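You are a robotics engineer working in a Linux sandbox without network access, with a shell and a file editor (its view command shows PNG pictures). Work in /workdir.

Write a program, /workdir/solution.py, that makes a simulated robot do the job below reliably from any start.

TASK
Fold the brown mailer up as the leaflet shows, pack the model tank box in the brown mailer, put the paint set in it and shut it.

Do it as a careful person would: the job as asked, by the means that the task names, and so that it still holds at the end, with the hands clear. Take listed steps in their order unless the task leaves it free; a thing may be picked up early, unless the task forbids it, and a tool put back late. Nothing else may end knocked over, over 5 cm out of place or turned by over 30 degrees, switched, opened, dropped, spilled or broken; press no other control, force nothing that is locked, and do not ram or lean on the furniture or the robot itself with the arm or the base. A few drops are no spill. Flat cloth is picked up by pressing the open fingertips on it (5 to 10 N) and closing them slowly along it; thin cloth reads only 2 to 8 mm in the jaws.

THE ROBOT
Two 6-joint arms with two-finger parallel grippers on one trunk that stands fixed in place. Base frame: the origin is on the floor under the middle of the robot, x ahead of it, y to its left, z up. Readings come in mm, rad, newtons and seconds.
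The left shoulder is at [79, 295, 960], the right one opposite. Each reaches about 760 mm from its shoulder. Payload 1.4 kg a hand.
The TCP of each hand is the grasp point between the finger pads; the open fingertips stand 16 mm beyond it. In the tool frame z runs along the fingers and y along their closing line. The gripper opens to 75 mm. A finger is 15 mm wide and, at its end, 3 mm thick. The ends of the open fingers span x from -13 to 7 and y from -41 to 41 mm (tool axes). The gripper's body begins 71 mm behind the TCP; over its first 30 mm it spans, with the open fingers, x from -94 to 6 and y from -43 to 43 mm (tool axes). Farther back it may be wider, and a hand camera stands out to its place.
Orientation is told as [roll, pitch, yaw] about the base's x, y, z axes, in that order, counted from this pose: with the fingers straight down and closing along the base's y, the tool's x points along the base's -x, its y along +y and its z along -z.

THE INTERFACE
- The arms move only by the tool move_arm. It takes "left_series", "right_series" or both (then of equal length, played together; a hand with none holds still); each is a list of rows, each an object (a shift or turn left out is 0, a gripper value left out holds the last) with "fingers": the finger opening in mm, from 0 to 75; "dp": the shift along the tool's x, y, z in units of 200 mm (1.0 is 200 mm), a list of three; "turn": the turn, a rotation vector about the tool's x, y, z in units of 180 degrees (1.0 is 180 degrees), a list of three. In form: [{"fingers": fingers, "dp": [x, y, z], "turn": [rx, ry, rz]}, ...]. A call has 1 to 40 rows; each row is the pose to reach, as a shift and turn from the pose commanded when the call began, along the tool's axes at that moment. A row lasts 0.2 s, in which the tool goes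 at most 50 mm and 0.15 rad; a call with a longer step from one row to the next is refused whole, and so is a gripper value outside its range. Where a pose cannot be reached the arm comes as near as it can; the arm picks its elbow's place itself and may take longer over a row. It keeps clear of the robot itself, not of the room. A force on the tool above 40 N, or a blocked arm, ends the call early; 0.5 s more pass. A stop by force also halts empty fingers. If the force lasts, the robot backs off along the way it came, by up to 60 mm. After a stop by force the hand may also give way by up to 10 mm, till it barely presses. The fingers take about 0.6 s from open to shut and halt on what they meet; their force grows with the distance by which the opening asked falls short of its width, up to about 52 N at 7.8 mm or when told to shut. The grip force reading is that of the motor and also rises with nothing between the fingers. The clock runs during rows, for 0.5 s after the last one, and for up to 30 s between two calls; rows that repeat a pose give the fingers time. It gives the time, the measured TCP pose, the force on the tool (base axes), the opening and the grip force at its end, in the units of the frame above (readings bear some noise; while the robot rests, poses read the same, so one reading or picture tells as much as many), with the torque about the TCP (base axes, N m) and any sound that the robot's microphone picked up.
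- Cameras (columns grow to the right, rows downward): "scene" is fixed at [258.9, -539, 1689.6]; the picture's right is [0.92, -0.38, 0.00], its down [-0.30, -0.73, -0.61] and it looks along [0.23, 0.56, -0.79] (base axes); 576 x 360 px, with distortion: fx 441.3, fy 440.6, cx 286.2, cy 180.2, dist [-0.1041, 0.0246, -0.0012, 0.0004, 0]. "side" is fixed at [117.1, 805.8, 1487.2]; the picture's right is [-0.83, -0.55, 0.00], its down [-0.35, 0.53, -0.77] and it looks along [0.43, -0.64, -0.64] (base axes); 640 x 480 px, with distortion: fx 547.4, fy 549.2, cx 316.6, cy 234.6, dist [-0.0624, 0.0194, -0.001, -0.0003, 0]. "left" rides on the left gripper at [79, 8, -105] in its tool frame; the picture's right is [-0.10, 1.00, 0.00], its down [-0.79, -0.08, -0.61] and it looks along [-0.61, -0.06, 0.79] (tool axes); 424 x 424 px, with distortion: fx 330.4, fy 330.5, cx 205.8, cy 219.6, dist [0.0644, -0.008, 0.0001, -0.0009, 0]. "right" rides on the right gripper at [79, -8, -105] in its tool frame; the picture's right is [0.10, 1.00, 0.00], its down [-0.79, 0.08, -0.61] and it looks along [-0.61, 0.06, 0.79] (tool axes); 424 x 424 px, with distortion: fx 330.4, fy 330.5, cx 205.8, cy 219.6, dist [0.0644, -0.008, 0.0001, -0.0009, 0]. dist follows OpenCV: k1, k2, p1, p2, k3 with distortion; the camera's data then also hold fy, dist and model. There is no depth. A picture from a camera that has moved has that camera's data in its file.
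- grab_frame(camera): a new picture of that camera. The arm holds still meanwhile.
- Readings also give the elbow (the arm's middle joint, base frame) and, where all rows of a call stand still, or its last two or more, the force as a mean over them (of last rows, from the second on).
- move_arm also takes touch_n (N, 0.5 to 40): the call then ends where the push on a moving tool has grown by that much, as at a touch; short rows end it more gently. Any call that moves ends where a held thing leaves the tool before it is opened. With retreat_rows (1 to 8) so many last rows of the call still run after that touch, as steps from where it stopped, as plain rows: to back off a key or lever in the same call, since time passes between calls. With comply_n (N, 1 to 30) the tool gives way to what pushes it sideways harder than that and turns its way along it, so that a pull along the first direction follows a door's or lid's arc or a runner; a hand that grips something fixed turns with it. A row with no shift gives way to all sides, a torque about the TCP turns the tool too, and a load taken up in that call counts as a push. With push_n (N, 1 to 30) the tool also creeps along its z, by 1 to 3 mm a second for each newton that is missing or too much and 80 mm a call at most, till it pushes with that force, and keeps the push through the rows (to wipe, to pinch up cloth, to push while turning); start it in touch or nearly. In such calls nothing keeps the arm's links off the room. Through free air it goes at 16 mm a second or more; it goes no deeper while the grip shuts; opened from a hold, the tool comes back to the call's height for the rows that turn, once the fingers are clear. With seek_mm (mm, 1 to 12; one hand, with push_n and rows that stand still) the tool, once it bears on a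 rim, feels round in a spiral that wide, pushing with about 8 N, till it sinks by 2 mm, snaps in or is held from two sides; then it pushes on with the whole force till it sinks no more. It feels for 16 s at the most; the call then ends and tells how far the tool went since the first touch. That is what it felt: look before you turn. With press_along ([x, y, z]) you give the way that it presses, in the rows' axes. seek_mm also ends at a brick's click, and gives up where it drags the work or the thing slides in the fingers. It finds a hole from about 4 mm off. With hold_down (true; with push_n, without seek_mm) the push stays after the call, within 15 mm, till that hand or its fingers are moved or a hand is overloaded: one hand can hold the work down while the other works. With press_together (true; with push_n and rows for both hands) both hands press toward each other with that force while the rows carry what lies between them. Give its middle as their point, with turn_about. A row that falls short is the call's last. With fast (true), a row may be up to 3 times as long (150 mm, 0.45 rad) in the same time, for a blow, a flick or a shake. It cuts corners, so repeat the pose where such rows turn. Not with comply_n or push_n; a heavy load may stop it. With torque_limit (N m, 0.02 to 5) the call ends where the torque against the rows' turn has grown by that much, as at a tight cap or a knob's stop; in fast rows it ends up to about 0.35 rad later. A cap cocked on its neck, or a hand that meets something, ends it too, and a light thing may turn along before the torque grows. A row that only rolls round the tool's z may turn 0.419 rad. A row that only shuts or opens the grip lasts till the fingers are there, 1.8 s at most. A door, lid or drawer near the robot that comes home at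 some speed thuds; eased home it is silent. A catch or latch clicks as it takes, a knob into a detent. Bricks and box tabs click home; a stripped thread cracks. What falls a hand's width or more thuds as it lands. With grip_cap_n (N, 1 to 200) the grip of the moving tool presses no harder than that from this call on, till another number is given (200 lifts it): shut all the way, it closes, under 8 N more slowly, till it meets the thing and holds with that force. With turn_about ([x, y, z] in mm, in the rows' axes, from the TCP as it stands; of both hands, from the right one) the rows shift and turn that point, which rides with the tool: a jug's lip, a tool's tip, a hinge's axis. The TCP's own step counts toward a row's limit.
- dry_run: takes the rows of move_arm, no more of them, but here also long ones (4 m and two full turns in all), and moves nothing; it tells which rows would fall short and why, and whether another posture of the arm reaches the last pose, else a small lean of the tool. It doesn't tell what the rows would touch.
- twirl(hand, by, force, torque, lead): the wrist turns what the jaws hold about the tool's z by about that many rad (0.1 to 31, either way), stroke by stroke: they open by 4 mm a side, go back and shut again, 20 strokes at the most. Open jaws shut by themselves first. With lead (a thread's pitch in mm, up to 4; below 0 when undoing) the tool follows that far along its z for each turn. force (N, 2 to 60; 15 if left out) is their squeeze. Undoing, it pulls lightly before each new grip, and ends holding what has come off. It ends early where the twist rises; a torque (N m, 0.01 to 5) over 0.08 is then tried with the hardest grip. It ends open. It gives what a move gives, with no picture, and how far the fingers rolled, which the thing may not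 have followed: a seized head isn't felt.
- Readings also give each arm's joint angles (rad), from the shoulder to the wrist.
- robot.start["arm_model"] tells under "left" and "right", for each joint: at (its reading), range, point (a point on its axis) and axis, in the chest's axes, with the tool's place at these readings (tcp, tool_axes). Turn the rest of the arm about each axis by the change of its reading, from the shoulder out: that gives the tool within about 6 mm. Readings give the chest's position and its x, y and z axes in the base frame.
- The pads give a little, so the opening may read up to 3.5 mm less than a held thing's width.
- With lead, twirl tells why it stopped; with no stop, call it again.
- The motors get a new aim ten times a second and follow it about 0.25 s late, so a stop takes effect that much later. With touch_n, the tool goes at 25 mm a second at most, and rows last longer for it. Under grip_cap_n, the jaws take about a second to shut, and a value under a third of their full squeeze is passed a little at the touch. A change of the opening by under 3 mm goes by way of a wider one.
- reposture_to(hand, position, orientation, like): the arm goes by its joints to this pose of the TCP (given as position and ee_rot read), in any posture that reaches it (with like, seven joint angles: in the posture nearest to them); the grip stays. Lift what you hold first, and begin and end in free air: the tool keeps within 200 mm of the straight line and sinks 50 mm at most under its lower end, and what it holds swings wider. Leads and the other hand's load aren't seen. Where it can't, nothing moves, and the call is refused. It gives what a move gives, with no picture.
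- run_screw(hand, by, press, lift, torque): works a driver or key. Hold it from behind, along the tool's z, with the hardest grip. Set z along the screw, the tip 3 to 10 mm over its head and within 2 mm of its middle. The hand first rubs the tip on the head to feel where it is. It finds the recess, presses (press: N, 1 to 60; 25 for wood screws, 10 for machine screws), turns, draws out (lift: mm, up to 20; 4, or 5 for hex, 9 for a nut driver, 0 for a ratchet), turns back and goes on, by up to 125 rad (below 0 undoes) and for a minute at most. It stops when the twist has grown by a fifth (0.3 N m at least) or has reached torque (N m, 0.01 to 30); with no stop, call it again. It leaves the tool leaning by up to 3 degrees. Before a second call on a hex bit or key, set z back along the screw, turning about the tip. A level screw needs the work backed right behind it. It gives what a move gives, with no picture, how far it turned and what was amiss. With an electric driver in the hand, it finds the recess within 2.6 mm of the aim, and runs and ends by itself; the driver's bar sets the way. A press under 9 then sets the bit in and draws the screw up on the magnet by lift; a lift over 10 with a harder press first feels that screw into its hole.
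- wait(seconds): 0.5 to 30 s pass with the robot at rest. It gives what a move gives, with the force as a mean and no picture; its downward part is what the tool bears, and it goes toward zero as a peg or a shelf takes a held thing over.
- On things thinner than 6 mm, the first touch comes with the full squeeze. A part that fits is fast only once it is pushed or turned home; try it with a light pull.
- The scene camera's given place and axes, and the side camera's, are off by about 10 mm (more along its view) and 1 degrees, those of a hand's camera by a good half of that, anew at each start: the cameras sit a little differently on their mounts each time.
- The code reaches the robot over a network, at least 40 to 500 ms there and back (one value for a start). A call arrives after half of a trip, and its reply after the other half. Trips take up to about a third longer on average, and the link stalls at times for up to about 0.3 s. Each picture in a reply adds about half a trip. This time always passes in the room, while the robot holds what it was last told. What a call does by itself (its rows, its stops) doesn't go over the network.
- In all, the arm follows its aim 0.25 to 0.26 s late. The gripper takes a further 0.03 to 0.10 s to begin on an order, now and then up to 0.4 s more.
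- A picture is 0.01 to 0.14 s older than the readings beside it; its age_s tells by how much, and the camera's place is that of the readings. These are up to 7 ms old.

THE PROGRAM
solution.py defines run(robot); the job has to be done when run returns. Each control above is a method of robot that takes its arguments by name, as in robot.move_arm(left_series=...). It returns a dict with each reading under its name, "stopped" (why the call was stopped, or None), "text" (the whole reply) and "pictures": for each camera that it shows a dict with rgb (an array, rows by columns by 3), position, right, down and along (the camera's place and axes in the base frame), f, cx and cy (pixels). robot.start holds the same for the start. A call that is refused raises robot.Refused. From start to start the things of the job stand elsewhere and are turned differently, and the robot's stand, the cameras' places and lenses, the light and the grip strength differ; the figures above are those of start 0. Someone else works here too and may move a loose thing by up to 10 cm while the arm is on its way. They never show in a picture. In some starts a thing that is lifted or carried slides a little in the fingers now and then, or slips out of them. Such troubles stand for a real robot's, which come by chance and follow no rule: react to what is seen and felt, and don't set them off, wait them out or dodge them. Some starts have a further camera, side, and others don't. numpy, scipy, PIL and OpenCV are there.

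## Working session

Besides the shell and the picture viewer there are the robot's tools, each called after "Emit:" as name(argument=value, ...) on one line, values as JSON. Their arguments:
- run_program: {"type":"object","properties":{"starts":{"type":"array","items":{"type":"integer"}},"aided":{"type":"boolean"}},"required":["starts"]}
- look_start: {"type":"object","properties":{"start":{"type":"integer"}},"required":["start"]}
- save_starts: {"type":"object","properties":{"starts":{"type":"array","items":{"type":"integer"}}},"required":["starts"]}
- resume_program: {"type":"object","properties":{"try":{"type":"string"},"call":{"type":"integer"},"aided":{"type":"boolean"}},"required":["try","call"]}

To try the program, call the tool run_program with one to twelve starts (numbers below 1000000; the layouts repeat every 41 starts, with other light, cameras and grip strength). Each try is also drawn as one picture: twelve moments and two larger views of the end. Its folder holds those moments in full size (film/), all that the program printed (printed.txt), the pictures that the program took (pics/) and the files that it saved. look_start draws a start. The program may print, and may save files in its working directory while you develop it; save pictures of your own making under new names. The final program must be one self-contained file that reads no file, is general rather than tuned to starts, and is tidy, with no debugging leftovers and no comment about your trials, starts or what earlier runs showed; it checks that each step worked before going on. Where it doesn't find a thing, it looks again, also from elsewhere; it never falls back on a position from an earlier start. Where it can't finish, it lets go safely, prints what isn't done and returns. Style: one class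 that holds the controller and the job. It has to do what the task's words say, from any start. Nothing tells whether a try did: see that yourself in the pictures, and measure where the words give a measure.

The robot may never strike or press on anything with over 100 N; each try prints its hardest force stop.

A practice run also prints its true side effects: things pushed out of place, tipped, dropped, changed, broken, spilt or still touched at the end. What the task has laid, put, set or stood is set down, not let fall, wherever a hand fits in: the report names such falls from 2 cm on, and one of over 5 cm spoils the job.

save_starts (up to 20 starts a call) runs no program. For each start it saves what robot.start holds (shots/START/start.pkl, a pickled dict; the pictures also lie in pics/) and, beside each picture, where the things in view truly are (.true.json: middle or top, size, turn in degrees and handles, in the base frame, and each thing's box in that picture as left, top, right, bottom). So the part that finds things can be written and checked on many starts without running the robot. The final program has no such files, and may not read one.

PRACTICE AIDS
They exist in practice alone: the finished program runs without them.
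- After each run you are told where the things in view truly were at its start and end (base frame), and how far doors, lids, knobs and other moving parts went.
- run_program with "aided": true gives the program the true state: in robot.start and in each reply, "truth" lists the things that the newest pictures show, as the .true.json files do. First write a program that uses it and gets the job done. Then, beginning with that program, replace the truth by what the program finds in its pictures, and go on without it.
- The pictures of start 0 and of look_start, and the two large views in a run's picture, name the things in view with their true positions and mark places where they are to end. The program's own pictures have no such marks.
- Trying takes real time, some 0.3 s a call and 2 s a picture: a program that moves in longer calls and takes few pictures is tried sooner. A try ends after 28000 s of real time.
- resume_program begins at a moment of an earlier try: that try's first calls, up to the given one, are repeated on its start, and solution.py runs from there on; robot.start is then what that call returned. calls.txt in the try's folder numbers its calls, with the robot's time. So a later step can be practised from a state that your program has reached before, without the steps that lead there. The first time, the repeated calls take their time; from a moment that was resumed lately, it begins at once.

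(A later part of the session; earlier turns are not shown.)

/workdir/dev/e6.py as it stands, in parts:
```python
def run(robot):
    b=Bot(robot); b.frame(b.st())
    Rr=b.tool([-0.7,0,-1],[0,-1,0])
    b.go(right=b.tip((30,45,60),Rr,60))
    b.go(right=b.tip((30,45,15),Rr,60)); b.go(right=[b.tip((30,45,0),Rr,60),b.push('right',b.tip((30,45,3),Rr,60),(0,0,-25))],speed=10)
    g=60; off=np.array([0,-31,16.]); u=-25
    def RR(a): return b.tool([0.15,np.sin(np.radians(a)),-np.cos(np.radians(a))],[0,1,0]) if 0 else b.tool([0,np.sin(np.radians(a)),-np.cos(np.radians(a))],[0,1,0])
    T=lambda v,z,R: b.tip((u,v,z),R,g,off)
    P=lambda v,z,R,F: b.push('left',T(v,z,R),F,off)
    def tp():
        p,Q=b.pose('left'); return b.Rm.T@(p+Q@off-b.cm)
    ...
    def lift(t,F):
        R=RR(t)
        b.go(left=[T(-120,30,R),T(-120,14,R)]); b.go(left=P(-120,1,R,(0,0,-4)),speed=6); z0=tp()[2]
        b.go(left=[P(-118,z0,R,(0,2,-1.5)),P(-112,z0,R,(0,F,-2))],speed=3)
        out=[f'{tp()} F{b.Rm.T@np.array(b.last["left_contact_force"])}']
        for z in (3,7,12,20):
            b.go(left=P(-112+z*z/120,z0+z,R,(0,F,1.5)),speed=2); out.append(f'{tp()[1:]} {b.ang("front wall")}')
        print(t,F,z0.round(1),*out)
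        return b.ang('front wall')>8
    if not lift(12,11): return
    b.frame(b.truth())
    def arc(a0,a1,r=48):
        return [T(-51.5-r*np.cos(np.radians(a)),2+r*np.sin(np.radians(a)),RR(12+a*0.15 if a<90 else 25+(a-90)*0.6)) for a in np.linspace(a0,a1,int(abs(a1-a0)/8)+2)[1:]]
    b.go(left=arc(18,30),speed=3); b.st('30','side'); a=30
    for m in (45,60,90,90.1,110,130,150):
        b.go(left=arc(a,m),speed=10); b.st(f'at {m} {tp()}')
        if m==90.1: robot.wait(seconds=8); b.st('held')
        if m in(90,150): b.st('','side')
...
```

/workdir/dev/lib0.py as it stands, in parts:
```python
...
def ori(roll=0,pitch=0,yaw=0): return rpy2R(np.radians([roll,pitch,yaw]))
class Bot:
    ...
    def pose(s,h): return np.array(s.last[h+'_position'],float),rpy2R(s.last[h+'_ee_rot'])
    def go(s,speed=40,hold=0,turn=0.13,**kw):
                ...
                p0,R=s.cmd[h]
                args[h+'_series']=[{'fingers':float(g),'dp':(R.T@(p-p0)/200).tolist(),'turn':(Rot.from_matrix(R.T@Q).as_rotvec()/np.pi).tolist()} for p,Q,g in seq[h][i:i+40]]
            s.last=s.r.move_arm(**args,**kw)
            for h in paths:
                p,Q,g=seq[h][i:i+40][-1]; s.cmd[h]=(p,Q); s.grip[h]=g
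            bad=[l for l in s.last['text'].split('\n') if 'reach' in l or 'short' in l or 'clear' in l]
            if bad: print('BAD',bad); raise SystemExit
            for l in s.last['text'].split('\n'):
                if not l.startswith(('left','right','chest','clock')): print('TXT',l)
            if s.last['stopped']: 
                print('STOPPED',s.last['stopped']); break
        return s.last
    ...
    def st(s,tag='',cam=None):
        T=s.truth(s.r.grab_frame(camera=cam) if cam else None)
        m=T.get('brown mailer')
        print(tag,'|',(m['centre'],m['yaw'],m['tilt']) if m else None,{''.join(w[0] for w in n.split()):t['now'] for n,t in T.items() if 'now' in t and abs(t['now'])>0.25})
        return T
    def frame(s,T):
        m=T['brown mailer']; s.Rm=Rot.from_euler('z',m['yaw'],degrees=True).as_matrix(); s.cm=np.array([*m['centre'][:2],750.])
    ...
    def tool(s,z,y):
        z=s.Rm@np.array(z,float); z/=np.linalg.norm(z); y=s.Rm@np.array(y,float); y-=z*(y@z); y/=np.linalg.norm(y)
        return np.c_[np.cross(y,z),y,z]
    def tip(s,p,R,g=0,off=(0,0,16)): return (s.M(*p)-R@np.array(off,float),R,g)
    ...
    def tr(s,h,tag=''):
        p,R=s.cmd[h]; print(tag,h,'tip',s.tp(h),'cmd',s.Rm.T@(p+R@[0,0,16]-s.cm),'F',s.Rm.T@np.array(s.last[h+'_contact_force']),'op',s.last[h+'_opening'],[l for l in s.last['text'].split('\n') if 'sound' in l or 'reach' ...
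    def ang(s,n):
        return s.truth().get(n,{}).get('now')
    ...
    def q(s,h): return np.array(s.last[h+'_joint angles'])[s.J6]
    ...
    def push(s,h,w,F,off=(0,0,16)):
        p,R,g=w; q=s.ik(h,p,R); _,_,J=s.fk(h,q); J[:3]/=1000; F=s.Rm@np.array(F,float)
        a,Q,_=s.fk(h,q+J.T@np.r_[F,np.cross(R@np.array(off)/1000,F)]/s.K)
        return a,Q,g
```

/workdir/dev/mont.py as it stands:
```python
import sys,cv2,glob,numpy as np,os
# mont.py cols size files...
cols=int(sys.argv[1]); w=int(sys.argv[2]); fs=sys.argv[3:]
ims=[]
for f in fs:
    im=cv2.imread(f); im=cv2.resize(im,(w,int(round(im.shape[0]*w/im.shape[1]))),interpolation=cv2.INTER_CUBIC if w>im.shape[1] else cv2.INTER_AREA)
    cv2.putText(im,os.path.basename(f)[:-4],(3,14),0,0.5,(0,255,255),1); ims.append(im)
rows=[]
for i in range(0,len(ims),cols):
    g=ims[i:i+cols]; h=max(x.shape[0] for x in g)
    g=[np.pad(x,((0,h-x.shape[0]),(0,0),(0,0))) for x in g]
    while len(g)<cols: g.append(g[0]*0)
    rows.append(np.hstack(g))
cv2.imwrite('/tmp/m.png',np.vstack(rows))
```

Emit:
run_program(starts=[6], aided=true)

```text
start 6: the program ran to its end; ended at 24 s after 11 calls; force stops 0; side effects: mailer is still touched; picture: runs/013_start6/film.png
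truly, at the start (base frame, mm): brown mailer middle [359.0, -21.0, 751.0], turned -83.0 degrees; model tank box middle [369.0, 354.0, 760.0], turned -59.0 degrees; brown mailer inside top [363.0, -20.0, 753.0], turned -83.0 degrees; paint set middle [631.0, -86.0, 758.0], turned -169.0 degrees; brown mailer left wall top middle [342.0, 131.0, 751.0], turned to -0.0 degrees (shut 90.0, open 0.0); brown mailer right front ear middle [292.0, -137.0, 751.0], turned to -0.0 degrees (shut 90.0, open 0.0); brown mailer left inner wall middle [338.0, 164.0, 751.0], turned to -0.0 degrees (shut 90.0, open 0.0); brown mailer left outer wall middle [346.0, 97.0, 751.0], turned to 0.0 degrees (shut 90.0, open 0.0); brown mailer right outer wall middle [373.0, -139.0, 751.0], turned to 0.0 degrees (shut 90.0, open 0.0); brown mailer left front ear middle [267.0, 77.0, 751.0], turned to -0.0 degrees (shut 90.0, open 0.0); brown mailer front wall middle [278.0, -30.0, 751.0], turned to 0.0 degrees (shut 90.0, open 0.0); brown mailer right wall top middle [377.0, -173.0, 751.0], turned to -0.0 degrees (shut 90.0, open 0.0); brown mailer right inner wall middle [381.0, -206.0, 751.0], turned to -0.0 degrees (shut 90.0, open 0.0); brown mailer left back ear middle [427.0, 95.0, 751.0], turned to 0.0 degrees (shut 90.0, open 0.0); brown mailer right back ear middle [452.0, -119.0, 751.0], turned to 0.0 degrees (shut 90.0, open 0.0); brown mailer back wall middle [441.0, -12.0, 751.0], turned to -0.0 degrees (shut 90.0, open 0.0)
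truly, at the end (base frame, mm): brown mailer middle [363.0, -20.0, 751.0], turned -85.0 degrees; model tank box middle [369.0, 354.0, 760.0], turned -59.0 degrees; brown mailer inside top [367.0, -20.0, 753.0], turned -85.0 degrees; paint set middle [633.0, -90.0, 758.0], turned -165.0 degrees; brown mailer back wall middle [445.0, -13.0, 751.0], turned to 0.0 degrees (shut 90.0, open 0.0); brown mailer front wall middle [282.0, -26.0, 752.0], turned to 0.6 degrees (shut 90.0, open 0.0); brown mailer right back ear middle [452.0, -121.0, 752.0], turned to 0.0 degrees (shut 90.0, open 0.0); brown mailer right outer wall middle [373.0, -139.0, 752.0], turned to 0.3 degrees (shut 90.0, open 0.0); brown mailer left front ear middle [274.0, 81.0, 752.0], turned to 0.0 degrees (shut 90.0, open 0.0); brown mailer left outer wall middle [354.0, 99.0, 752.0], turned to 0.1 degrees (shut 90.0, open 0.0); brown mailer right wall top middle [375.0, -172.0, 752.0], turned to -0.0 degrees (shut 90.0, open 0.0); brown mailer lid middle [525.0, -7.0, 752.0], turned to -0.0 degrees (shut 90.0, open 0.0); brown mailer right lid wing middle [533.0, -106.0, 752.0], turned to 0.0 degrees (shut 90.0, open 0.0); brown mailer right front ear middle [291.0, -133.0, 752.0], turned to 0.0 degrees (shut 90.0, open 0.0); brown mailer left wall top middle [351.0, 132.0, 752.0], turned to -0.0 degrees (shut 90.0, open 0.0); brown mailer left back ear middle [435.0, 94.0, 752.0], turned to 0.0 degrees (shut 90.0, open 0.0)
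truly, parts that move: brown mailer left wall top turns from 90 (shut) to 0 (open) degrees: -0 at the start, -0 to -0 on the way, -0 at the end; brown mailer right front ear turns from 90 (shut) to 0 (open) degrees: -0 at the start, -0 to -0 on the way, 0 at the end; brown mailer left inner wall turns from 90 (shut) to 0 (open) degrees: -0 at the start, -0 to -0 on the way, -0 at the end; brown mailer left outer wall turns from 90 (shut) to 0 (open) degrees: 0 at the start, 0 to 0.1 on the way, 0.1 at the end; brown mailer right outer wall turns from 90 (shut) to 0 (open) degrees: 0 at the start, 0 to 0.3 on the way, 0.3 at the end; brown mailer left front ear turns from 90 (shut) to 0 (open) degrees: -0 at the start, -0 to -0 on the way, 0 at the end; brown mailer front wall turns from 90 (shut) to 0 (open) degrees: 0 at the start, 0 to 5.5 on the way, 0.6 at the end; brown mailer right wall top turns from 90 (shut) to 0 (open) degrees: -0 at the start, -0 to -0 on the way, -0 at the end
 | ([359.0, -21.0, 751.0], -83.0, 0) {}
BAD ['left hand out of reach, approached as far as the arm can: row 3 (row 3: the arm would meet the other arm; short by 5.0 mm and 0.0 rad)']
```

```bash
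cd /workdir; python3 - <<'E'
s=open('dev/e6.py').read()
s=s.replace("[-0.7,0,-1]","[-1,0,-1]").replace("(30,45,","(30,55,").replace("if not lift(12,11): return","if not lift(12,10) and not lift(12,12): return").replace("T(-120,30,R),T(-120,14,R)","T(-124,30,R),T(-120,14,R)")
open('dev/e6.py','w').write(s)
E
cat dev/lib0.py dev/e6.py > solution.py
```

```text
(no output)
```

Emit:
run_program(starts=[6], aided=true)

```text
start 6: the program ran to its end; ended at 39 s after 18 calls; force stops 1, the hardest at 40 N; side effects: mailer back is still touched; picture: runs/014_start6/film.png
truly, at the start (base frame, mm): brown mailer middle [359.0, -21.0, 751.0], turned -83.0 degrees; model tank box middle [369.0, 354.0, 760.0], turned -59.0 degrees; brown mailer inside top [363.0, -20.0, 753.0], turned -83.0 degrees; paint set middle [631.0, -86.0, 758.0], turned -169.0 degrees; brown mailer left wall top middle [342.0, 131.0, 751.0], turned to -0.0 degrees (shut 90.0, open 0.0); brown mailer right front ear middle [292.0, -137.0, 751.0], turned to -0.0 degrees (shut 90.0, open 0.0); brown mailer left inner wall middle [338.0, 164.0, 751.0], turned to -0.0 degrees (shut 90.0, open 0.0); brown mailer left outer wall middle [346.0, 97.0, 751.0], turned to 0.0 degrees (shut 90.0, open 0.0); brown mailer right outer wall middle [373.0, -139.0, 751.0], turned to 0.0 degrees (shut 90.0, open 0.0); brown mailer left front ear middle [267.0, 77.0, 751.0], turned to -0.0 degrees (shut 90.0, open 0.0); brown mailer front wall middle [278.0, -30.0, 751.0], turned to 0.0 degrees (shut 90.0, open 0.0); brown mailer right wall top middle [377.0, -173.0, 751.0], turned to -0.0 degrees (shut 90.0, open 0.0); brown mailer right inner wall middle [381.0, -206.0, 751.0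], turned to -0.0 degrees (shut 90.0, open 0.0); brown mailer left back ear middle [427.0, 95.0, 751.0], turned to 0.0 degrees (shut 90.0, open 0.0); brown mailer right back ear middle [452.0, -119.0, 751.0], turned to 0.0 degrees (shut 90.0, open 0.0); brown mailer back wall middle [441.0, -12.0, 751.0], turned to -0.0 degrees (shut 90.0, open 0.0)
truly, at the end (base frame, mm): brown mailer middle [366.0, -18.0, 752.0], turned -86.0 degrees; model tank box middle [369.0, 354.0, 760.0], turned -59.0 degrees; brown mailer inside top [370.0, -18.0, 753.0], turned -86.0 degrees; paint set middle [634.0, -90.0, 758.0], turned -166.0 degrees; brown mailer front wall middle [284.0, -25.0, 752.0], turned to 0.6 degrees (shut 90.0, open 0.0); brown mailer back wall middle [448.0, -12.0, 751.0], turned to -0.0 degrees (shut 90.0, open 0.0); brown mailer right back ear middle [454.0, -119.0, 752.0], turned to 0.1 degrees (shut 90.0, open 0.0); brown mailer right outer wall middle [375.0, -137.0, 752.0], turned to 0.7 degrees (shut 90.0, open 0.0); brown mailer left front ear middle [277.0, 83.0, 752.0], turned to -0.0 degrees (shut 90.0, open 0.0); brown mailer lid middle [528.0, -6.0, 752.0], turned to 0.0 degrees (shut 90.0, open 0.0); brown mailer right wall top middle [377.0, -171.0, 752.0], turned to -0.1 degrees (shut 90.0, open 0.0); brown mailer right lid wing middle [535.0, -105.0, 752.0], turned to 0.0 degrees (shut 90.0, open 0.0); brown mailer right front ear middle [294.0, -132.0, 752.0], turned to 0.0 degrees (shut 90.0, open 0.0); brown mailer left outer wall middle [357.0, 100.0, 752.0], turned to 0.3 degrees (shut 90.0, open 0.0); brown mailer left back ear middle [438.0, 95.0, 752.0], turned to 0.3 degrees (shut 90.0, open 0.0); brown mailer right inner wall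 middle [380.0, -204.0, 753.0], turned to -0.0 degrees (shut 90.0, open 0.0)
truly, parts that move: brown mailer left wall top turns from 90 (shut) to 0 (open) degrees: -0 at the start, -0 to -0 on the way, -0 at the end; brown mailer right front ear turns from 90 (shut) to 0 (open) degrees: -0 at the start, -0 to -0 on the way, 0 at the end; brown mailer left inner wall turns from 90 (shut) to 0 (open) degrees: -0 at the start, -0 to -0 on the way, -0 at the end; brown mailer left outer wall turns from 90 (shut) to 0 (open) degrees: 0 at the start, 0 to 0.3 on the way, 0.3 at the end; brown mailer right outer wall turns from 90 (shut) to 0 (open) degrees: 0 at the start, 0 to 0.7 on the way, 0.7 at the end; brown mailer left front ear turns from 90 (shut) to 0 (open) degrees: -0 at the start, -0 to -0 on the way, -0 at the end; brown mailer front wall turns from 90 (shut) to 0 (open) degrees: 0 at the start, 0 to 5.7 on the way, 0.6 at the end; brown mailer right wall top turns from 90 (shut) to 0 (open) degrees: -0 at the start, -0.1 to -0 on the way, -0.1 at the end
 | ([359.0, -21.0, 751.0], -83.0, 0) {}
12 10 1.4 [ -27.2 -111.1    1.8] F[ -2.2 -10.7   1. ] [-110.5    3.8] 1.4 [-109.9    5. ] 2.2 [-109.1    8.8] 5.7 [-64.4  28.7] 0.1
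TXT stops so far: 1, the hardest at 40 N
TXT stopped in row 24 (right hand): the force on the tool passed its limit at 40 N (the readings are from after the stop); the commanded pose is now the measured one
STOPPED stopped in row 24 (right hand): the force on the tool passed its limit at 40 N (the readings are from after the stop); the commanded pose is now the measured one
TXT stops so far: 1, the hardest at 40 N
TXT stops so far: 1, the hardest at 40 N
TXT stops so far: 1, the hardest at 40 N
TXT stops so far: 1, the hardest at 40 N
12 12 1.3 [ -27.9 -114.6    2.5] F[-0.  -0.1  0. ] [-107.8    5.3] 0.6 [-107.2    8.3] 0.6 [-105.6   13.3] 0.6 [-102.8   21.1] 0.6
```

```bash
cd /workdir
cat > dev/e7.py <<'E'
def run(robot):
    b=Bot(robot); b.frame(b.st())
    Rr=b.tool([-0.8,0,-1],[0,-1,0])
    b.go(right=b.tip((55,0,60),Rr,75))
    b.go(right=b.tip((55,0,15),Rr,75)); b.go(right=[b.tip((55,0,0),Rr,75),b.push('right',b.tip((55,0,3),Rr,75),(0,0,-22))],speed=10)
    g=75; off=np.array([0,38.5,16.]); v=-15
    def RR(a): return b.tool([np.sin(np.radians(a)),0,-np.cos(np.radians(a))],[-1,0,0])
    T=lambda u,z,R: b.tip((u,v,z),R,g,off)
    P=lambda u,z,R,F: b.push('left',T(u,z,R),F,off)
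    def tp():
        p,Q=b.pose('left'); return b.Rm.T@(p+Q@off-b.cm)
    R=RR(12); F=5
    b.go(left=[T(-224,70,R),T(-224,14,R)]); b.go(left=P(-224,1,R,(0,0,-4)),speed=6); z0=tp()[2]
    b.go(left=[P(-220,z0,R,(2,0,-1.5)),P(-214,z0,R,(F,0,-2))],speed=3)
    b.go(left=[P(-214,z0+8,R,(F,0,1.5)),P(-213,z0+16,RR(25),(3,0,1.5))],speed=2); b.st('lift')
    b.go(left=[P(-209,z0+26,RR(40),(3,0,1)),T(-190,28,RR(45))],speed=4); b.st('under','side'); b.tr('left')
    def arc(a0,a1,r=50):
        return [T(-88-r*np.cos(np.radians(a)),2+r*np.sin(np.radians(a)),RR(45)) for a in np.linspace(a0,a1,int(abs(a1-a0)/8)+2)[1:]]
    b.go(left=T(-150,20,RR(45)),speed=8); b.st('in'); a=20
    for m in (30,45,60,90,90.1,110,130,150):
        b.go(left=arc(a,m),speed=10); b.st(f'at {m} {tp()}')
        if m==90.1: b.last=robot.wait(seconds=8); b.st('held')
        if m in(90,150): b.st('','side')
        b.go(left=arc(m,15),speed=15); a=15; b.st(' back')
        if m in(90,150): b.last=robot.wait(seconds=5); b.st('  later')
E
cat dev/lib0.py dev/e7.py > solution.py
```

```text
(no output)
```

Emit:
run_program(starts=[6], aided=true)

```text
start 6: the program ran to its end; ended at 84 s after 31 calls; force stops 1, the hardest at 40 N; side effects: mailer is still touched; mailer left inner is still touched; picture: runs/015_start6/film.png
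truly, at the start (base frame, mm): brown mailer middle [359.0, -21.0, 751.0], turned -83.0 degrees; model tank box middle [369.0, 354.0, 760.0], turned -59.0 degrees; brown mailer inside top [363.0, -20.0, 753.0], turned -83.0 degrees; paint set middle [631.0, -86.0, 758.0], turned -169.0 degrees; brown mailer left wall top middle [342.0, 131.0, 751.0], turned to -0.0 degrees (shut 90.0, open 0.0); brown mailer right front ear middle [292.0, -137.0, 751.0], turned to -0.0 degrees (shut 90.0, open 0.0); brown mailer left inner wall middle [338.0, 164.0, 751.0], turned to -0.0 degrees (shut 90.0, open 0.0); brown mailer left outer wall middle [346.0, 97.0, 751.0], turned to 0.0 degrees (shut 90.0, open 0.0); brown mailer right outer wall middle [373.0, -139.0, 751.0], turned to 0.0 degrees (shut 90.0, open 0.0); brown mailer left front ear middle [267.0, 77.0, 751.0], turned to -0.0 degrees (shut 90.0, open 0.0); brown mailer front wall middle [278.0, -30.0, 751.0], turned to 0.0 degrees (shut 90.0, open 0.0); brown mailer right wall top middle [377.0, -173.0, 751.0], turned to -0.0 degrees (shut 90.0, open 0.0); brown mailer right inner wall middle [381.0, -206.0, 751.0], turned to -0.0 degrees (shut 90.0, open 0.0); brown mailer left back ear middle [427.0, 95.0, 751.0], turned to 0.0 degrees (shut 90.0, open 0.0); brown mailer right back ear middle [452.0, -119.0, 751.0], turned to 0.0 degrees (shut 90.0, open 0.0); brown mailer back wall middle [441.0, -12.0, 751.0], turned to -0.0 degrees (shut 90.0, open 0.0)
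truly, at the end (base frame, mm): brown mailer middle [360.0, -39.0, 751.0], turned -82.0 degrees; model tank box middle [369.0, 354.0, 760.0], turned -59.0 degrees; brown mailer inside top [363.0, -38.0, 753.0], turned -82.0 degrees; paint set middle [635.0, -97.0, 758.0], turned -162.0 degrees; brown mailer left inner wall middle [334.0, 145.0, 751.0], turned to 0.3 degrees (shut 90.0, open 0.0); brown mailer left wall top middle [338.0, 113.0, 752.0], turned to -0.3 degrees (shut 90.0, open 0.0); brown mailer right outer wall middle [376.0, -157.0, 752.0], turned to 0.0 degrees (shut 90.0, open 0.0); brown mailer left outer wall middle [343.0, 79.0, 752.0], turned to 0.0 degrees (shut 90.0, open 0.0); brown mailer right front ear middle [295.0, -156.0, 752.0], turned to 0.2 degrees (shut 90.0, open 0.0); brown mailer right wall top middle [381.0, -190.0, 752.0], turned to -0.0 degrees (shut 90.0, open 0.0); brown mailer right back ear middle [454.0, -134.0, 752.0], turned to 0.1 degrees (shut 90.0, open 0.0); brown mailer front wall middle [279.0, -50.0, 752.0], turned to 0.4 degrees (shut 90.0, open 0.0); brown mailer back wall middle [441.0, -27.0, 752.0], turned to -0.0 degrees (shut 90.0, open 0.0); brown mailer left front ear middle [265.0, 57.0, 752.0], turned to -0.0 degrees (shut 90.0, open 0.0); brown mailer left back ear middle [425.0, 79.0, 752.0], turned to 0.0 degrees (shut 90.0, open 0.0); brown mailer right inner wall middle [385.0, -223.0, 752.0], turned to -0.0 degrees (shut 90.0, open 0.0)
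truly, parts that move: brown mailer left wall top turns from 90 (shut) to 0 (open) degrees: -0 at the start, -0.6 to 7.1 on the way, -0.3 at the end; brown mailer right front ear turns from 90 (shut) to 0 (open) degrees: -0 at the start, -0 to 0.2 on the way, 0.2 at the end; brown mailer left inner wall turns from 90 (shut) to 0 (open) degrees: -0 at the start, -0 to 7.6 on the way, 0.3 at the end; brown mailer left outer wall turns from 90 (shut) to 0 (open) degrees: 0 at the start, 0 to 3.2 on the way, 0 at the end; brown mailer right outer wall turns from 90 (shut) to 0 (open) degrees: 0 at the start, 0 to 0.3 on the way, 0 at the end; brown mailer left front ear turns from 90 (shut) to 0 (open) degrees: -0 at the start, -0 to -0 on the way, -0 at the end; brown mailer front wall turns from 90 (shut) to 0 (open) degrees: 0 at the start, 0 to 0.4 on the way, 0.4 at the end; brown mailer right wall top turns from 90 (shut) to 0 (open) degrees: -0 at the start, -0 to -0 on the way, -0 at the end
: 0.3}
at 30 [-202.6  -12.5    2.9] | ([361.0, -29.0, 751.0], -84.0, 0) {'liw': 0.4, 'lwt': 0.4, 'row': 0.3, 'fw': 0.4}
 back | ([361.0, -29.0, 751.0], -84.0, 0) {'liw': 0.4, 'lwt': 0.3, 'row': 0.3, 'fw': 0.4}
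TXT stops so far: 1, the hardest at 40 N
TXT stopped in row 4 (right hand): the force on the tool passed its limit at 40 N (the readings are from after the stop); the commanded pose is now the measured one
STOPPED stopped in row 4 (right hand): the force on the tool passed its limit at 40 N (the readings are from after the stop); the commanded pose is now the measured one
at 45 [-204.3  -12.9    2.5] | ([361.0, -35.0, 751.0], -84.0, 0) {'liw': 0.3, 'lwt': 0.4, 'fw': 0.4}
TXT stops so far: 1, the hardest at 40 N
 back | ([361.0, -36.0, 751.0], -83.0, 0) {'liw': 0.3, 'lwt': 0.4, 'fw': 0.4}
TXT stops so far: 1, the hardest at 40 N
at 60 [-191.6  -13.8    5.3] | ([361.0, -44.0, 752.0], -82.0, 0) {'liw': 0.3, 'fw': 0.4}
TXT stops so far: 1, the hardest at 40 N
 back | ([361.0, -44.0, 752.0], -82.0, 0) {'liw': 0.3, 'fw': 0.4}
TXT stops so far: 1, the hardest at 40 N
at 90 [-163.5  -11.4    8.5] | ([361.0, -44.0, 752.0], -82.0, 0) {'fw': 0.4}
 | ([361.0, -44.0, 752.0], -82.0, 0) {'fw': 0.4}
TXT stops so far: 1, the hardest at 40 N
 back | ([360.0, -39.0, 751.0], -82.0, 0) {'fw': 0.4}
  later | ([360.0, -39.0, 752.0], -82.0, 0) {'fw': 0.4}
TXT stops so far: 1, the hardest at 40 N
at 90.1 [-163.8  -12.1    8.9] | ([360.0, -39.0, 751.0], -82.0, 0) {'fw': 0.4}
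held | ([360.0, -39.0, 751.0], -82.0, 0) {'fw': 0.4}
TXT stops so far: 1, the hardest at 40 N
 back | ([360.0, -39.0, 751.0], -82.0, 0) {'fw': 0.4}
TXT stops so far: 1, the hardest at 40 N
at 110 [-156.3  -11.1    4.7] | ([360.0, -39.0, 751.0], -82.0, 0) {'fw': 0.4}
TXT stops so far: 1, the hardest at 40 N
 back | ([359.0, -39.0, 751.0], -82.0, 0) {'fw': 0.4}
TXT stops so far: 1, the hardest at 40 N
at 130 [-155.1  -11.3    3.5] | ([360.0, -39.0, 751.0], -82.0, 0) {'lwt': -0.3, 'liw': 0.3, 'fw': 0.4}
TXT stops so far: 1, the hardest at 40 N
 back | ([359.0, -39.0, 751.0], -82.0, 0) {'fw': 0.4}
TXT stops so far: 1, the hardest at 40 N
at 150 [-153.2  -11.2    2.2] | ([360.0, -39.0, 751.0], -82.0, 0) {'lwt': -0.6, 'liw': 0.7, 'fw': 0.4}
 | ([360.0, -39.0, 751.0], -82.0, 0) {'lwt': -0.6, 'liw': 0.7, 'fw': 0.4}
TXT stops so far: 1, the hardest at 40 N
 back | ([360.0, -39.0, 751.0], -82.0, 0) {'liw': 0.3, 'lwt': -0.3, 'fw': 0.4}
  later | ([360.0, -39.0, 751.0], -82.0, 0) {'liw': 0.3, 'lwt': -0.3, 'fw': 0.4}
```

```bash
cd /workdir; head -8 runs/015_start6/printed.txt; ls runs/015_start6/pics/*side.png; python3 dev/mont.py 2 800 $(ls runs/015_start6/pics/*side.png | sed -n 2,3p)
```

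```text
 | ([359.0, -21.0, 751.0], -83.0, 0) {}
lift | ([359.0, -21.0, 751.0], -84.0, 0) {'liw': 2.7, 'lwt': 3.0, 'low': 3.2}
under | ([359.0, -21.0, 751.0], -84.0, 0) {'liw': 7.6, 'lwt': 7.1}
 left tip [-183.4  -13.5   42.2] cmd [-162.8  -15.    55.2] F [-6.9 -0.2  1.8] op 75.2 []
in | ([360.0, -23.0, 751.0], -84.0, 0) {'liw': 0.3}
at 30 [-202.6  -12.5    2.9] | ([361.0, -29.0, 751.0], -84.0, 0) {'liw': 0.4, 'lwt': 0.4, 'row': 0.3, 'fw': 0.4}
 back | ([361.0, -29.0, 751.0], -84.0, 0) {'liw': 0.4, 'lwt': 0.3, 'row': 0.3, 'fw': 0.4}
TXT stops so far: 1, the hardest at 40 N
runs/015_start6/pics/000_side.png
runs/015_start6/pics/012_side.png
runs/015_start6/pics/023_side.png
runs/015_start6/pics/040_side.png
```

View /tmp/m.png

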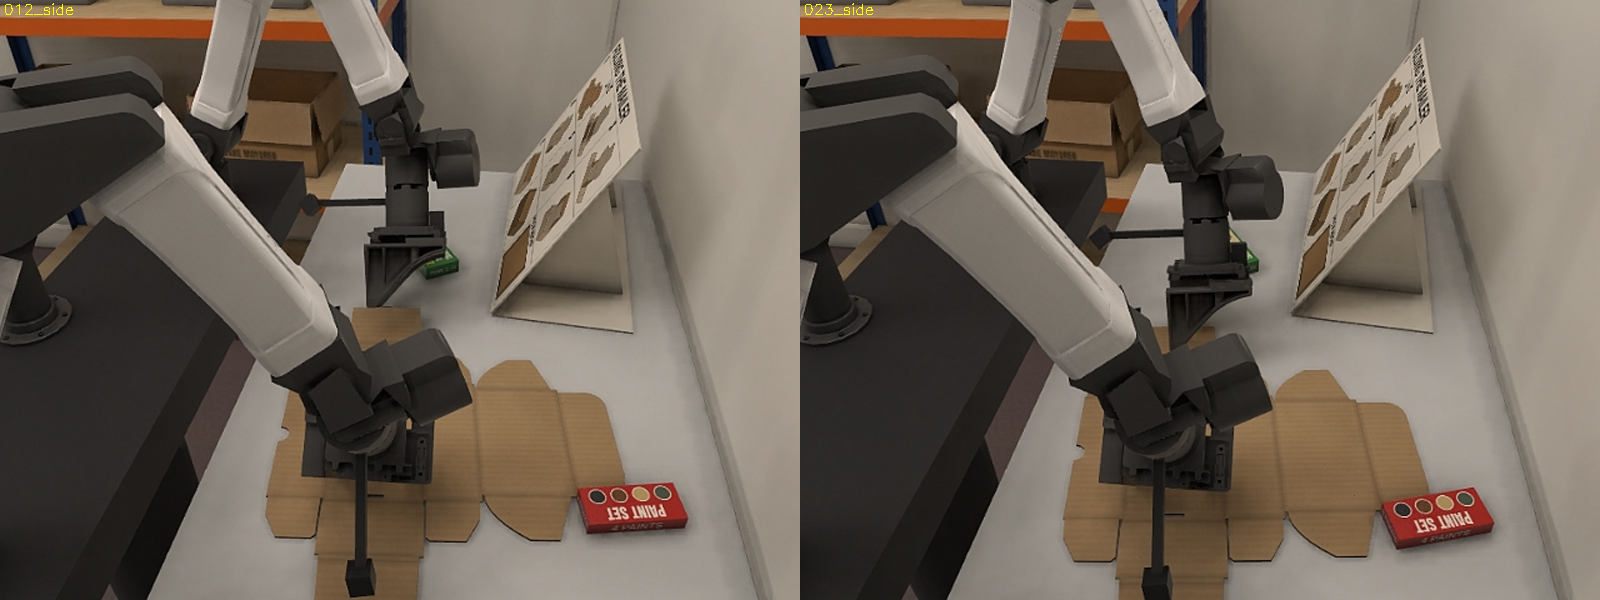

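```bash
cd /workdir
python3 - <<'E'
s=open('dev/lib0.py').read()
s=s.replace("if not l.startswith(('left','right','chest','clock'))","if not l.startswith(('left','right','chest','clock','stop'))").replace("print('STOPPED',s.last['stopped']); break","print('STOPPED',s.last['stopped']); raise SystemExit")
open('dev/lib0.py','w').write(s)
s=open('dev/e7.py').read()
a=s.index("    b.go(left=[P(-214,z0+8"); 
s=s[:a]+"""    def edge(t):
        a=np.radians([t,1.7*t,2.4*t]); L=np.array([61,6.7,58]); return -88.3-L@np.cos(a), z0+L@np.sin(a)
    for t0,t1 in((0,4),(4,10),(10,20),(20,30),(30,40)):
        b.go(left=[P(*edge(t),RR(12+t*0.6),(4*np.cos(np.radians(2*t))+0.5,0,1.5-4*np.sin(np.radians(2*t))*0.6)) for t in np.linspace(t0,t1,4)[1:]],speed=3); b.st(f'lift {t1} {tp()} {np.array(edge(t1))}')
    b.st('','side')
    if b.ang('left inner wall')<8: return
    b.go(left=T(-125,72,RR(40)),speed=5); b.st(f'{tp()}')
    b.go(left=T(-115,45,RR(45)),speed=5); b.st(f'{tp()}','side')
    def arc(a0,a1,r=50):
        return [T(-88-r*np.cos(np.radians(a)),2+r*np.sin(np.radians(a)),RR(45)) for a in np.linspace(a0,a1,int(abs(a1-a0)/8)+2)[1:]]
    a=60
    for m in (60,90,90.1,110,130,150):
        b.go(left=arc(a,m),speed=10); b.st(f'at {m} {tp()}')
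        if m==90.1: b.last=robot.wait(seconds=8); b.st('held')
        if m in(90,150): b.st('','side')
        b.go(left=arc(m,15),speed=15); a=15; b.st(' back')
        if m in(90,150): b.last=robot.wait(seconds=5); b.st('  later')
"""
open('dev/e7.py','w').write(s)
E
cat dev/lib0.py dev/e7.py > solution.py
```

```text
(no output)
```

Emit:
run_program(starts=[6], aided=true)

```text
start 6: the program ran to its end; ended at 27 s after 12 calls; force stops 0; side effects: mailer is still touched; picture: runs/016_start6/film.png
truly, at the start (base frame, mm): brown mailer middle [359.0, -21.0, 751.0], turned -83.0 degrees; model tank box middle [369.0, 354.0, 760.0], turned -59.0 degrees; brown mailer inside top [363.0, -20.0, 753.0], turned -83.0 degrees; paint set middle [631.0, -86.0, 758.0], turned -169.0 degrees; brown mailer left wall top middle [342.0, 131.0, 751.0], turned to -0.0 degrees (shut 90.0, open 0.0); brown mailer right front ear middle [292.0, -137.0, 751.0], turned to -0.0 degrees (shut 90.0, open 0.0); brown mailer left inner wall middle [338.0, 164.0, 751.0], turned to -0.0 degrees (shut 90.0, open 0.0); brown mailer left outer wall middle [346.0, 97.0, 751.0], turned to 0.0 degrees (shut 90.0, open 0.0); brown mailer right outer wall middle [373.0, -139.0, 751.0], turned to 0.0 degrees (shut 90.0, open 0.0); brown mailer left front ear middle [267.0, 77.0, 751.0], turned to -0.0 degrees (shut 90.0, open 0.0); brown mailer front wall middle [278.0, -30.0, 751.0], turned to 0.0 degrees (shut 90.0, open 0.0); brown mailer right wall top middle [377.0, -173.0, 751.0], turned to -0.0 degrees (shut 90.0, open 0.0); brown mailer right inner wall middle [381.0, -206.0, 751.0], turned to -0.0 degrees (shut 90.0, open 0.0); brown mailer left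 back ear middle [427.0, 95.0, 751.0], turned to 0.0 degrees (shut 90.0, open 0.0); brown mailer right back ear middle [452.0, -119.0, 751.0], turned to 0.0 degrees (shut 90.0, open 0.0); brown mailer back wall middle [441.0, -12.0, 751.0], turned to -0.0 degrees (shut 90.0, open 0.0)
truly, at the end (base frame, mm): brown mailer middle [359.0, -21.0, 751.0], turned -84.0 degrees; model tank box middle [369.0, 354.0, 760.0], turned -59.0 degrees; brown mailer inside top [363.0, -20.0, 753.0], turned -84.0 degrees; paint set middle [631.0, -86.0, 758.0], turned -169.0 degrees; brown mailer right outer wall middle [373.0, -139.0, 752.0], turned to 0.1 degrees (shut 90.0, open 0.0); brown mailer right wall top middle [377.0, -173.0, 752.0], turned to -0.0 degrees (shut 90.0, open 0.0); brown mailer right front ear middle [292.0, -137.0, 752.0], turned to 0.1 degrees (shut 90.0, open 0.0); brown mailer right back ear middle [452.0, -119.0, 751.0], turned to 0.0 degrees (shut 90.0, open 0.0); brown mailer front wall middle [278.0, -30.0, 752.0], turned to 0.1 degrees (shut 90.0, open 0.0); brown mailer back wall middle [441.0, -12.0, 752.0], turned to -0.0 degrees (shut 90.0, open 0.0); brown mailer right inner wall middle [380.0, -206.0, 752.0], turned to -0.0 degrees (shut 90.0, open 0.0); brown mailer left outer wall middle [346.0, 97.0, 752.0], turned to 0.2 degrees (shut 90.0, open 0.0); brown mailer left wall top middle [342.0, 131.0, 752.0], turned to -0.1 degrees (shut 90.0, open 0.0); brown mailer left front ear middle [267.0, 77.0, 752.0], turned to 0.0 degrees (shut 90.0, open 0.0); brown mailer left inner wall middle [338.0, 164.0, 752.0], turned to 0.0 degrees (shut 90.0, open 0.0); brown mailer left back ear middle [427.0, 95.0, 752.0], turned to -0.0 degrees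 (shut 90.0, open 0.0)
truly, parts that move: brown mailer left wall top turns from 90 (shut) to 0 (open) degrees: -0 at the start, -0.1 to 2.8 on the way, -0.1 at the end; brown mailer right front ear turns from 90 (shut) to 0 (open) degrees: -0 at the start, -0 to 0.1 on the way, 0.1 at the end; brown mailer left inner wall turns from 90 (shut) to 0 (open) degrees: -0 at the start, -0 to 2.6 on the way, 0 at the end; brown mailer left outer wall turns from 90 (shut) to 0 (open) degrees: 0 at the start, 0 to 2.9 on the way, 0.2 at the end; brown mailer right outer wall turns from 90 (shut) to 0 (open) degrees: 0 at the start, 0 to 0.1 on the way, 0.1 at the end; brown mailer left front ear turns from 90 (shut) to 0 (open) degrees: -0 at the start, -0 to -0 on the way, 0 at the end; brown mailer front wall turns from 90 (shut) to 0 (open) degrees: 0 at the start, 0 to 0.1 on the way, 0.1 at the end; brown mailer right wall top turns from 90 (shut) to 0 (open) degrees: -0 at the start, -0 to -0 on the way, -0 at the end
 | ([359.0, -21.0, 751.0], -83.0, 0) {}
lift 4 [-214.3  -14.    13.6] [-213.    14.8] | ([359.0, -21.0, 751.0], -84.0, 0) {'liw': 2.6, 'lwt': 2.8, 'low': 2.9}
lift 10 [-193.3  -14.2   37.5] [-207.8   36.2] | ([359.0, -21.0, 751.0], -84.0, 0) {}
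lift 20 [-178.   -12.9   66.9] [-190.    67.8] | ([359.0, -21.0, 751.0], -84.0, 0) {}
lift 30 [-158.8  -15.    88. ] [-163.3   91. ] | ([359.0, -21.0, 751.0], -84.0, 0) {}
lift 40 [-132.8  -15.    99.5] [-131.5  103.2] | ([359.0, -21.0, 751.0], -84.0, 0) {}
 | ([359.0, -21.0, 751.0], -84.0, 0) {}
```

```bash
cd /workdir; python3 - <<'E'
s=open('dev/e7.py').read()
a=s.index("    R=RR(12); F=5"); 
s=s[:a]+"""    def edge(t):
        a=np.radians([t,1.9*t,2.8*t]); L=np.array([61,6.7,59.5]); return -88.3-L@np.cos(a)+1, z0+L@np.sin(a)
    def state():
        a=np.cumsum([b.ang('left outer wall'),b.ang('left wall top'),b.ang('left inner wall')]); z=np.array([61,6.7,59.5])@np.sin(np.radians(a))
        return f'[{a[0]:.0f}/{a[2]:.0f} u{tp()[0]:.0f} z{tp()[2]-z0:.1f} s{tp()[2]-z0-z:.1f}]',z
    b.go(left=T(-224,70,RR(12)))
    for tilt,F,fast in((5,5,0),(25,5,0),(45,5,0),(12,5,1),(35,4,1)):
        R=RR(tilt)
        b.go(left=[T(-226,50,R),T(-222,14,R)]); b.go(left=P(-222,1,R,(0,0,-4)),speed=6); z0=tp()[2]
        b.go(left=[P(-219,z0,R,(2,0,-1.5)),P(-214,z0,R,(F,0,-2))],speed=3); out=[state()[0]]
        W=lambda t:P(*edge(t),R,(F*np.cos(np.radians(1.6*t))+0.5,0,1.5-F*np.sin(np.radians(1.6*t))))
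        for t in ((2,4,4,4,6,8,11,15,20,26) if not fast else (15,26)):
            if fast: b.go(left=[W(x) for x in np.linspace(t-15 if t==15 else 15,t,6)[1:]],speed=15)
            else: b.go(left=W(t),speed=3,hold=8 if t==4 else 0)
            o,z=state(); out.append(o)
            if t>3 and z<3: break
        print(tilt,F,fast,*out)
        b.go(left=T(-240,max(tp()[2],20),R),speed=20); b.st(' rest')
        if z>3:
            b.go(left=[T(-240,120,RR(0)),T(-215,120,RR(0)),T(-215,0,RR(0)),T(-215,50,RR(0))],speed=30); b.st(' flat')
"""
open('dev/e8.py','w').write(s)
E
cat dev/lib0.py dev/e8.py > solution.py
```

```text
(no output)
```

Emit:
run_program(starts=[6], aided=true)

```text
start 6: the program ran to its end; ended at 99 s after 51 calls; force stops 0; side effects: mailer is still touched; picture: runs/017_start6/film.png
truly, at the start (base frame, mm): brown mailer middle [359.0, -21.0, 751.0], turned -83.0 degrees; model tank box middle [369.0, 354.0, 760.0], turned -59.0 degrees; brown mailer inside top [363.0, -20.0, 753.0], turned -83.0 degrees; paint set middle [631.0, -86.0, 758.0], turned -169.0 degrees; brown mailer left wall top middle [342.0, 131.0, 751.0], turned to -0.0 degrees (shut 90.0, open 0.0); brown mailer right front ear middle [292.0, -137.0, 751.0], turned to -0.0 degrees (shut 90.0, open 0.0); brown mailer left inner wall middle [338.0, 164.0, 751.0], turned to -0.0 degrees (shut 90.0, open 0.0); brown mailer left outer wall middle [346.0, 97.0, 751.0], turned to 0.0 degrees (shut 90.0, open 0.0); brown mailer right outer wall middle [373.0, -139.0, 751.0], turned to 0.0 degrees (shut 90.0, open 0.0); brown mailer left front ear middle [267.0, 77.0, 751.0], turned to -0.0 degrees (shut 90.0, open 0.0); brown mailer front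 wall middle [278.0, -30.0, 751.0], turned to 0.0 degrees (shut 90.0, open 0.0); brown mailer right wall top middle [377.0, -173.0, 751.0], turned to -0.0 degrees (shut 90.0, open 0.0); brown mailer right inner wall middle [381.0, -206.0, 751.0], turned to -0.0 degrees (shut 90.0, open 0.0); brown mailer left back ear middle [427.0, 95.0, 751.0], turned to 0.0 degrees (shut 90.0, open 0.0); brown mailer right back ear middle [452.0, -119.0, 751.0], turned to 0.0 degrees (shut 90.0, open 0.0); brown mailer back wall middle [441.0, -12.0, 751.0], turned to -0.0 degrees (shut 90.0, open 0.0)
truly, at the end (base frame, mm): brown mailer middle [359.0, -21.0, 751.0], turned -84.0 degrees; model tank box middle [369.0, 354.0, 760.0], turned -59.0 degrees; brown mailer inside top [363.0, -21.0, 753.0], turned -84.0 degrees; paint set middle [631.0, -86.0, 758.0], turned -169.0 degrees; brown mailer left inner wall middle [339.0, 159.0, 777.0], turned to 0.4 degrees (shut 90.0, open 0.0); brown mailer right outer wall middle [373.0, -139.0, 752.0], turned to 0.1 degrees (shut 90.0, open 0.0); brown mailer left wall top middle [343.0, 130.0, 762.0], turned to 17.1 degrees (shut 90.0, open 0.0); brown mailer left outer wall middle [346.0, 97.0, 756.0], turned to 8.8 degrees (shut 90.0, open 0.0); brown mailer right wall top middle [376.0, -173.0, 752.0], turned to -0.0 degrees (shut 90.0, open 0.0); brown mailer right front ear middle [291.0, -137.0, 752.0], turned to 0.1 degrees (shut 90.0, open 0.0); brown mailer right back ear middle [451.0, -119.0, 752.0], turned to 0.0 degrees (shut 90.0, open 0.0); brown mailer front wall middle [278.0, -30.0, 752.0], turned to 0.1 degrees (shut 90.0, open 0.0); brown mailer back wall middle [441.0, -12.0, 752.0], turned to 0.0 degrees (shut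 90.0, open 0.0); brown mailer left front ear middle [267.0, 77.0, 752.0], turned to -0.0 degrees (shut 90.0, open 0.0); brown mailer right inner wall middle [380.0, -206.0, 752.0], turned to -0.0 degrees (shut 90.0, open 0.0); brown mailer left back ear middle [428.0, 95.0, 752.0], turned to -0.0 degrees (shut 90.0, open 0.0)
truly, parts that move: brown mailer left wall top turns from 90 (shut) to 0 (open) degrees: -0 at the start, -0.8 to 39.6 on the way, 17.1 at the end; brown mailer right front ear turns from 90 (shut) to 0 (open) degrees: -0 at the start, -0 to 0.1 on the way, 0.1 at the end; brown mailer left inner wall turns from 90 (shut) to 0 (open) degrees: -0 at the start, -1.6 to 14.6 on the way, 0.4 at the end; brown mailer left outer wall turns from 90 (shut) to 0 (open) degrees: 0 at the start, 0 to 30.7 on the way, 8.8 at the end; brown mailer right outer wall turns from 90 (shut) to 0 (open) degrees: 0 at the start, 0 to 0.1 on the way, 0.1 at the end; brown mailer left front ear turns from 90 (shut) to 0 (open) degrees: -0 at the start, -0 to -0 on the way, -0 at the end; brown mailer front wall turns from 90 (shut) to 0 (open) degrees: 0 at the start, 0 to 0.1 on the way, 0.1 at the end; brown mailer right wall top turns from 90 (shut) to 0 (open) degrees: -0 at the start, -0 to -0 on the way, -0 at the end
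 | ([359.0, -21.0, 751.0], -83.0, 0) {}
5 5 0 [0/0 u-212 z0.4 s0.4] [2/3 u-212 z7.1 s1.0] [4/8 u-211 z13.9 s0.8] [4/8 u-211 z14.1 s0.9] [4/8 u-211 z14.2 s0.8] [5/14 u-210 z21.4 s0.6] [7/20 u-208 z30.2 s0.4] [8/30 u-204 z40.9 s0.4] [1/-1 u-185 z54.2 s54.3]
 rest | ([360.0, -21.0, 751.0], -84.0, 0) {'liw': -1.1, 'lwt': -0.8, 'low': 0.9}
25 5 0 [1/-1 u-211 z2.8 s2.8] [1/-0 u-198 z11.7 s11.3] [1/-0 u-195 z19.6 s19.3]
 rest | ([360.0, -21.0, 751.0], -84.0, 0) {'liw': -0.7, 'lwt': -0.4, 'low': 0.7}
45 5 0 [1/-0 u-216 z1.1 s0.9] [1/3 u-216 z5.0 s1.2] [2/9 u-215 z13.3 s1.6] [2/9 u-215 z13.4 s1.7] [2/9 u-215 z13.5 s1.5] [2/16 u-213 z21.5 s1.9] [4/22 u-211 z30.0 s2.1] [5/32 u-206 z41.0 s2.4] [6/46 u-196 z55.3 s2.6] [10/62 u-180 z71.3 s3.5] [0/14 u-159 z85.3 s68.5]
 rest | ([359.0, -21.0, 751.0], -84.0, 0) {'liw': -1.6, 'lwt': 15.7}
 flat | ([359.0, -21.0, 751.0], -84.0, 0) {'liw': -1.5, 'lwt': 12.6}
12 5 1 [-0/11 u-211 z0.5 s-12.3] [10/54 u-186 z53.7 s-9.7] [29/78 u-153 z86.3 s-7.9]
 rest | ([359.0, -21.0, 751.0], -84.0, 0) {'liw': 0.3, 'lwt': 17.1, 'low': 7.6}
 flat | ([359.0, -21.0, 751.0], -84.0, 0) {'liw': 0.3, 'lwt': 17.1, 'low': 7.6}
35 4 1 [8/25 u-207 z1.8 s-34.2] [20/46 u-185 z59.3 s-9.2] [31/71 u-160 z84.7 s-8.8]
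 rest | ([359.0, -21.0, 751.0], -84.0, 0) {'liw': 0.4, 'lwt': 17.1, 'low': 8.8}
 flat | ([359.0, -21.0, 751.0], -84.0, 0) {'liw': 0.4, 'lwt': 17.1, 'low': 8.8}
```

```bash
cd /workdir
cat > dev/e9.py <<'E'
def run(robot):
    b=Bot(robot); rng=np.random.default_rng(0); out=[]
    def probe(h,p0,p1,R,n=39):
        p,Q=b.cmd[h]; t=(Rot.from_matrix(Q.T@R).as_rotvec()/np.pi).tolist()
        P=[p0+(p1-p0)*k/n for k in range(n+1)]
        r=robot.dry_run(**{h+'_series':[{'dp':(Q.T@(x-p)/200).tolist(),'turn':t} for x in P]})
        out.append(dict(P=P,R=R,h=h,other=b.q('right' if h=='left' else 'left'),ocmd=b.cmd['right' if h=='left' else 'left'],g=dict(b.grip),text=r['text'],q0=b.q(h)))
    def rr(sg): return Rot.from_euler('xyz',[sg*rng.uniform(-45,10),rng.uniform(-45,10),0],degrees=True).as_matrix()@ori(0,0,sg*rng.choice([rng.uniform(-110,20),0,-90]))
    b.go(left=([300,330,930],ori(),75),right=([300,-330,930],ori(),75))
    t=time.time()
    for i in range(50):
        R=rr(1); p0=np.array([400,rng.uniform(-50,250),rng.uniform(760,900)]); probe('left',p0,p0-[300,0,0],R)
    print(time.time()-t)
    for k in range(14):
        R=Rot.from_euler('xyz',[rng.uniform(0,40),rng.uniform(-30,0),0],degrees=True).as_matrix()@ori(0,0,[0,90,45,90,0,70,20][k%7]); g=[75,0][k%2]
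        c=np.array([390,0,850.]); b.go(right=(c,R,g),left=([300,330,930],ori(),g))
        for i in range(22):
            d=np.array([rng.uniform(-.5,.3),1,rng.uniform(-.2,.2)]); d/=np.linalg.norm(d); e=c+[rng.uniform(-90,70),0,rng.uniform(-40,70)]
            probe('left',e+d*250,e-d*40,rr(1))
    print(time.time()-t)
    pickle.dump((out,robot.start['arm_model']),open('probe.pkl','wb'))
    for o in out[:3]+out[-3:]: print(o['text'][:300])
E
cat dev/lib0.py dev/e9.py > solution.py
```

```text
(no output)
```

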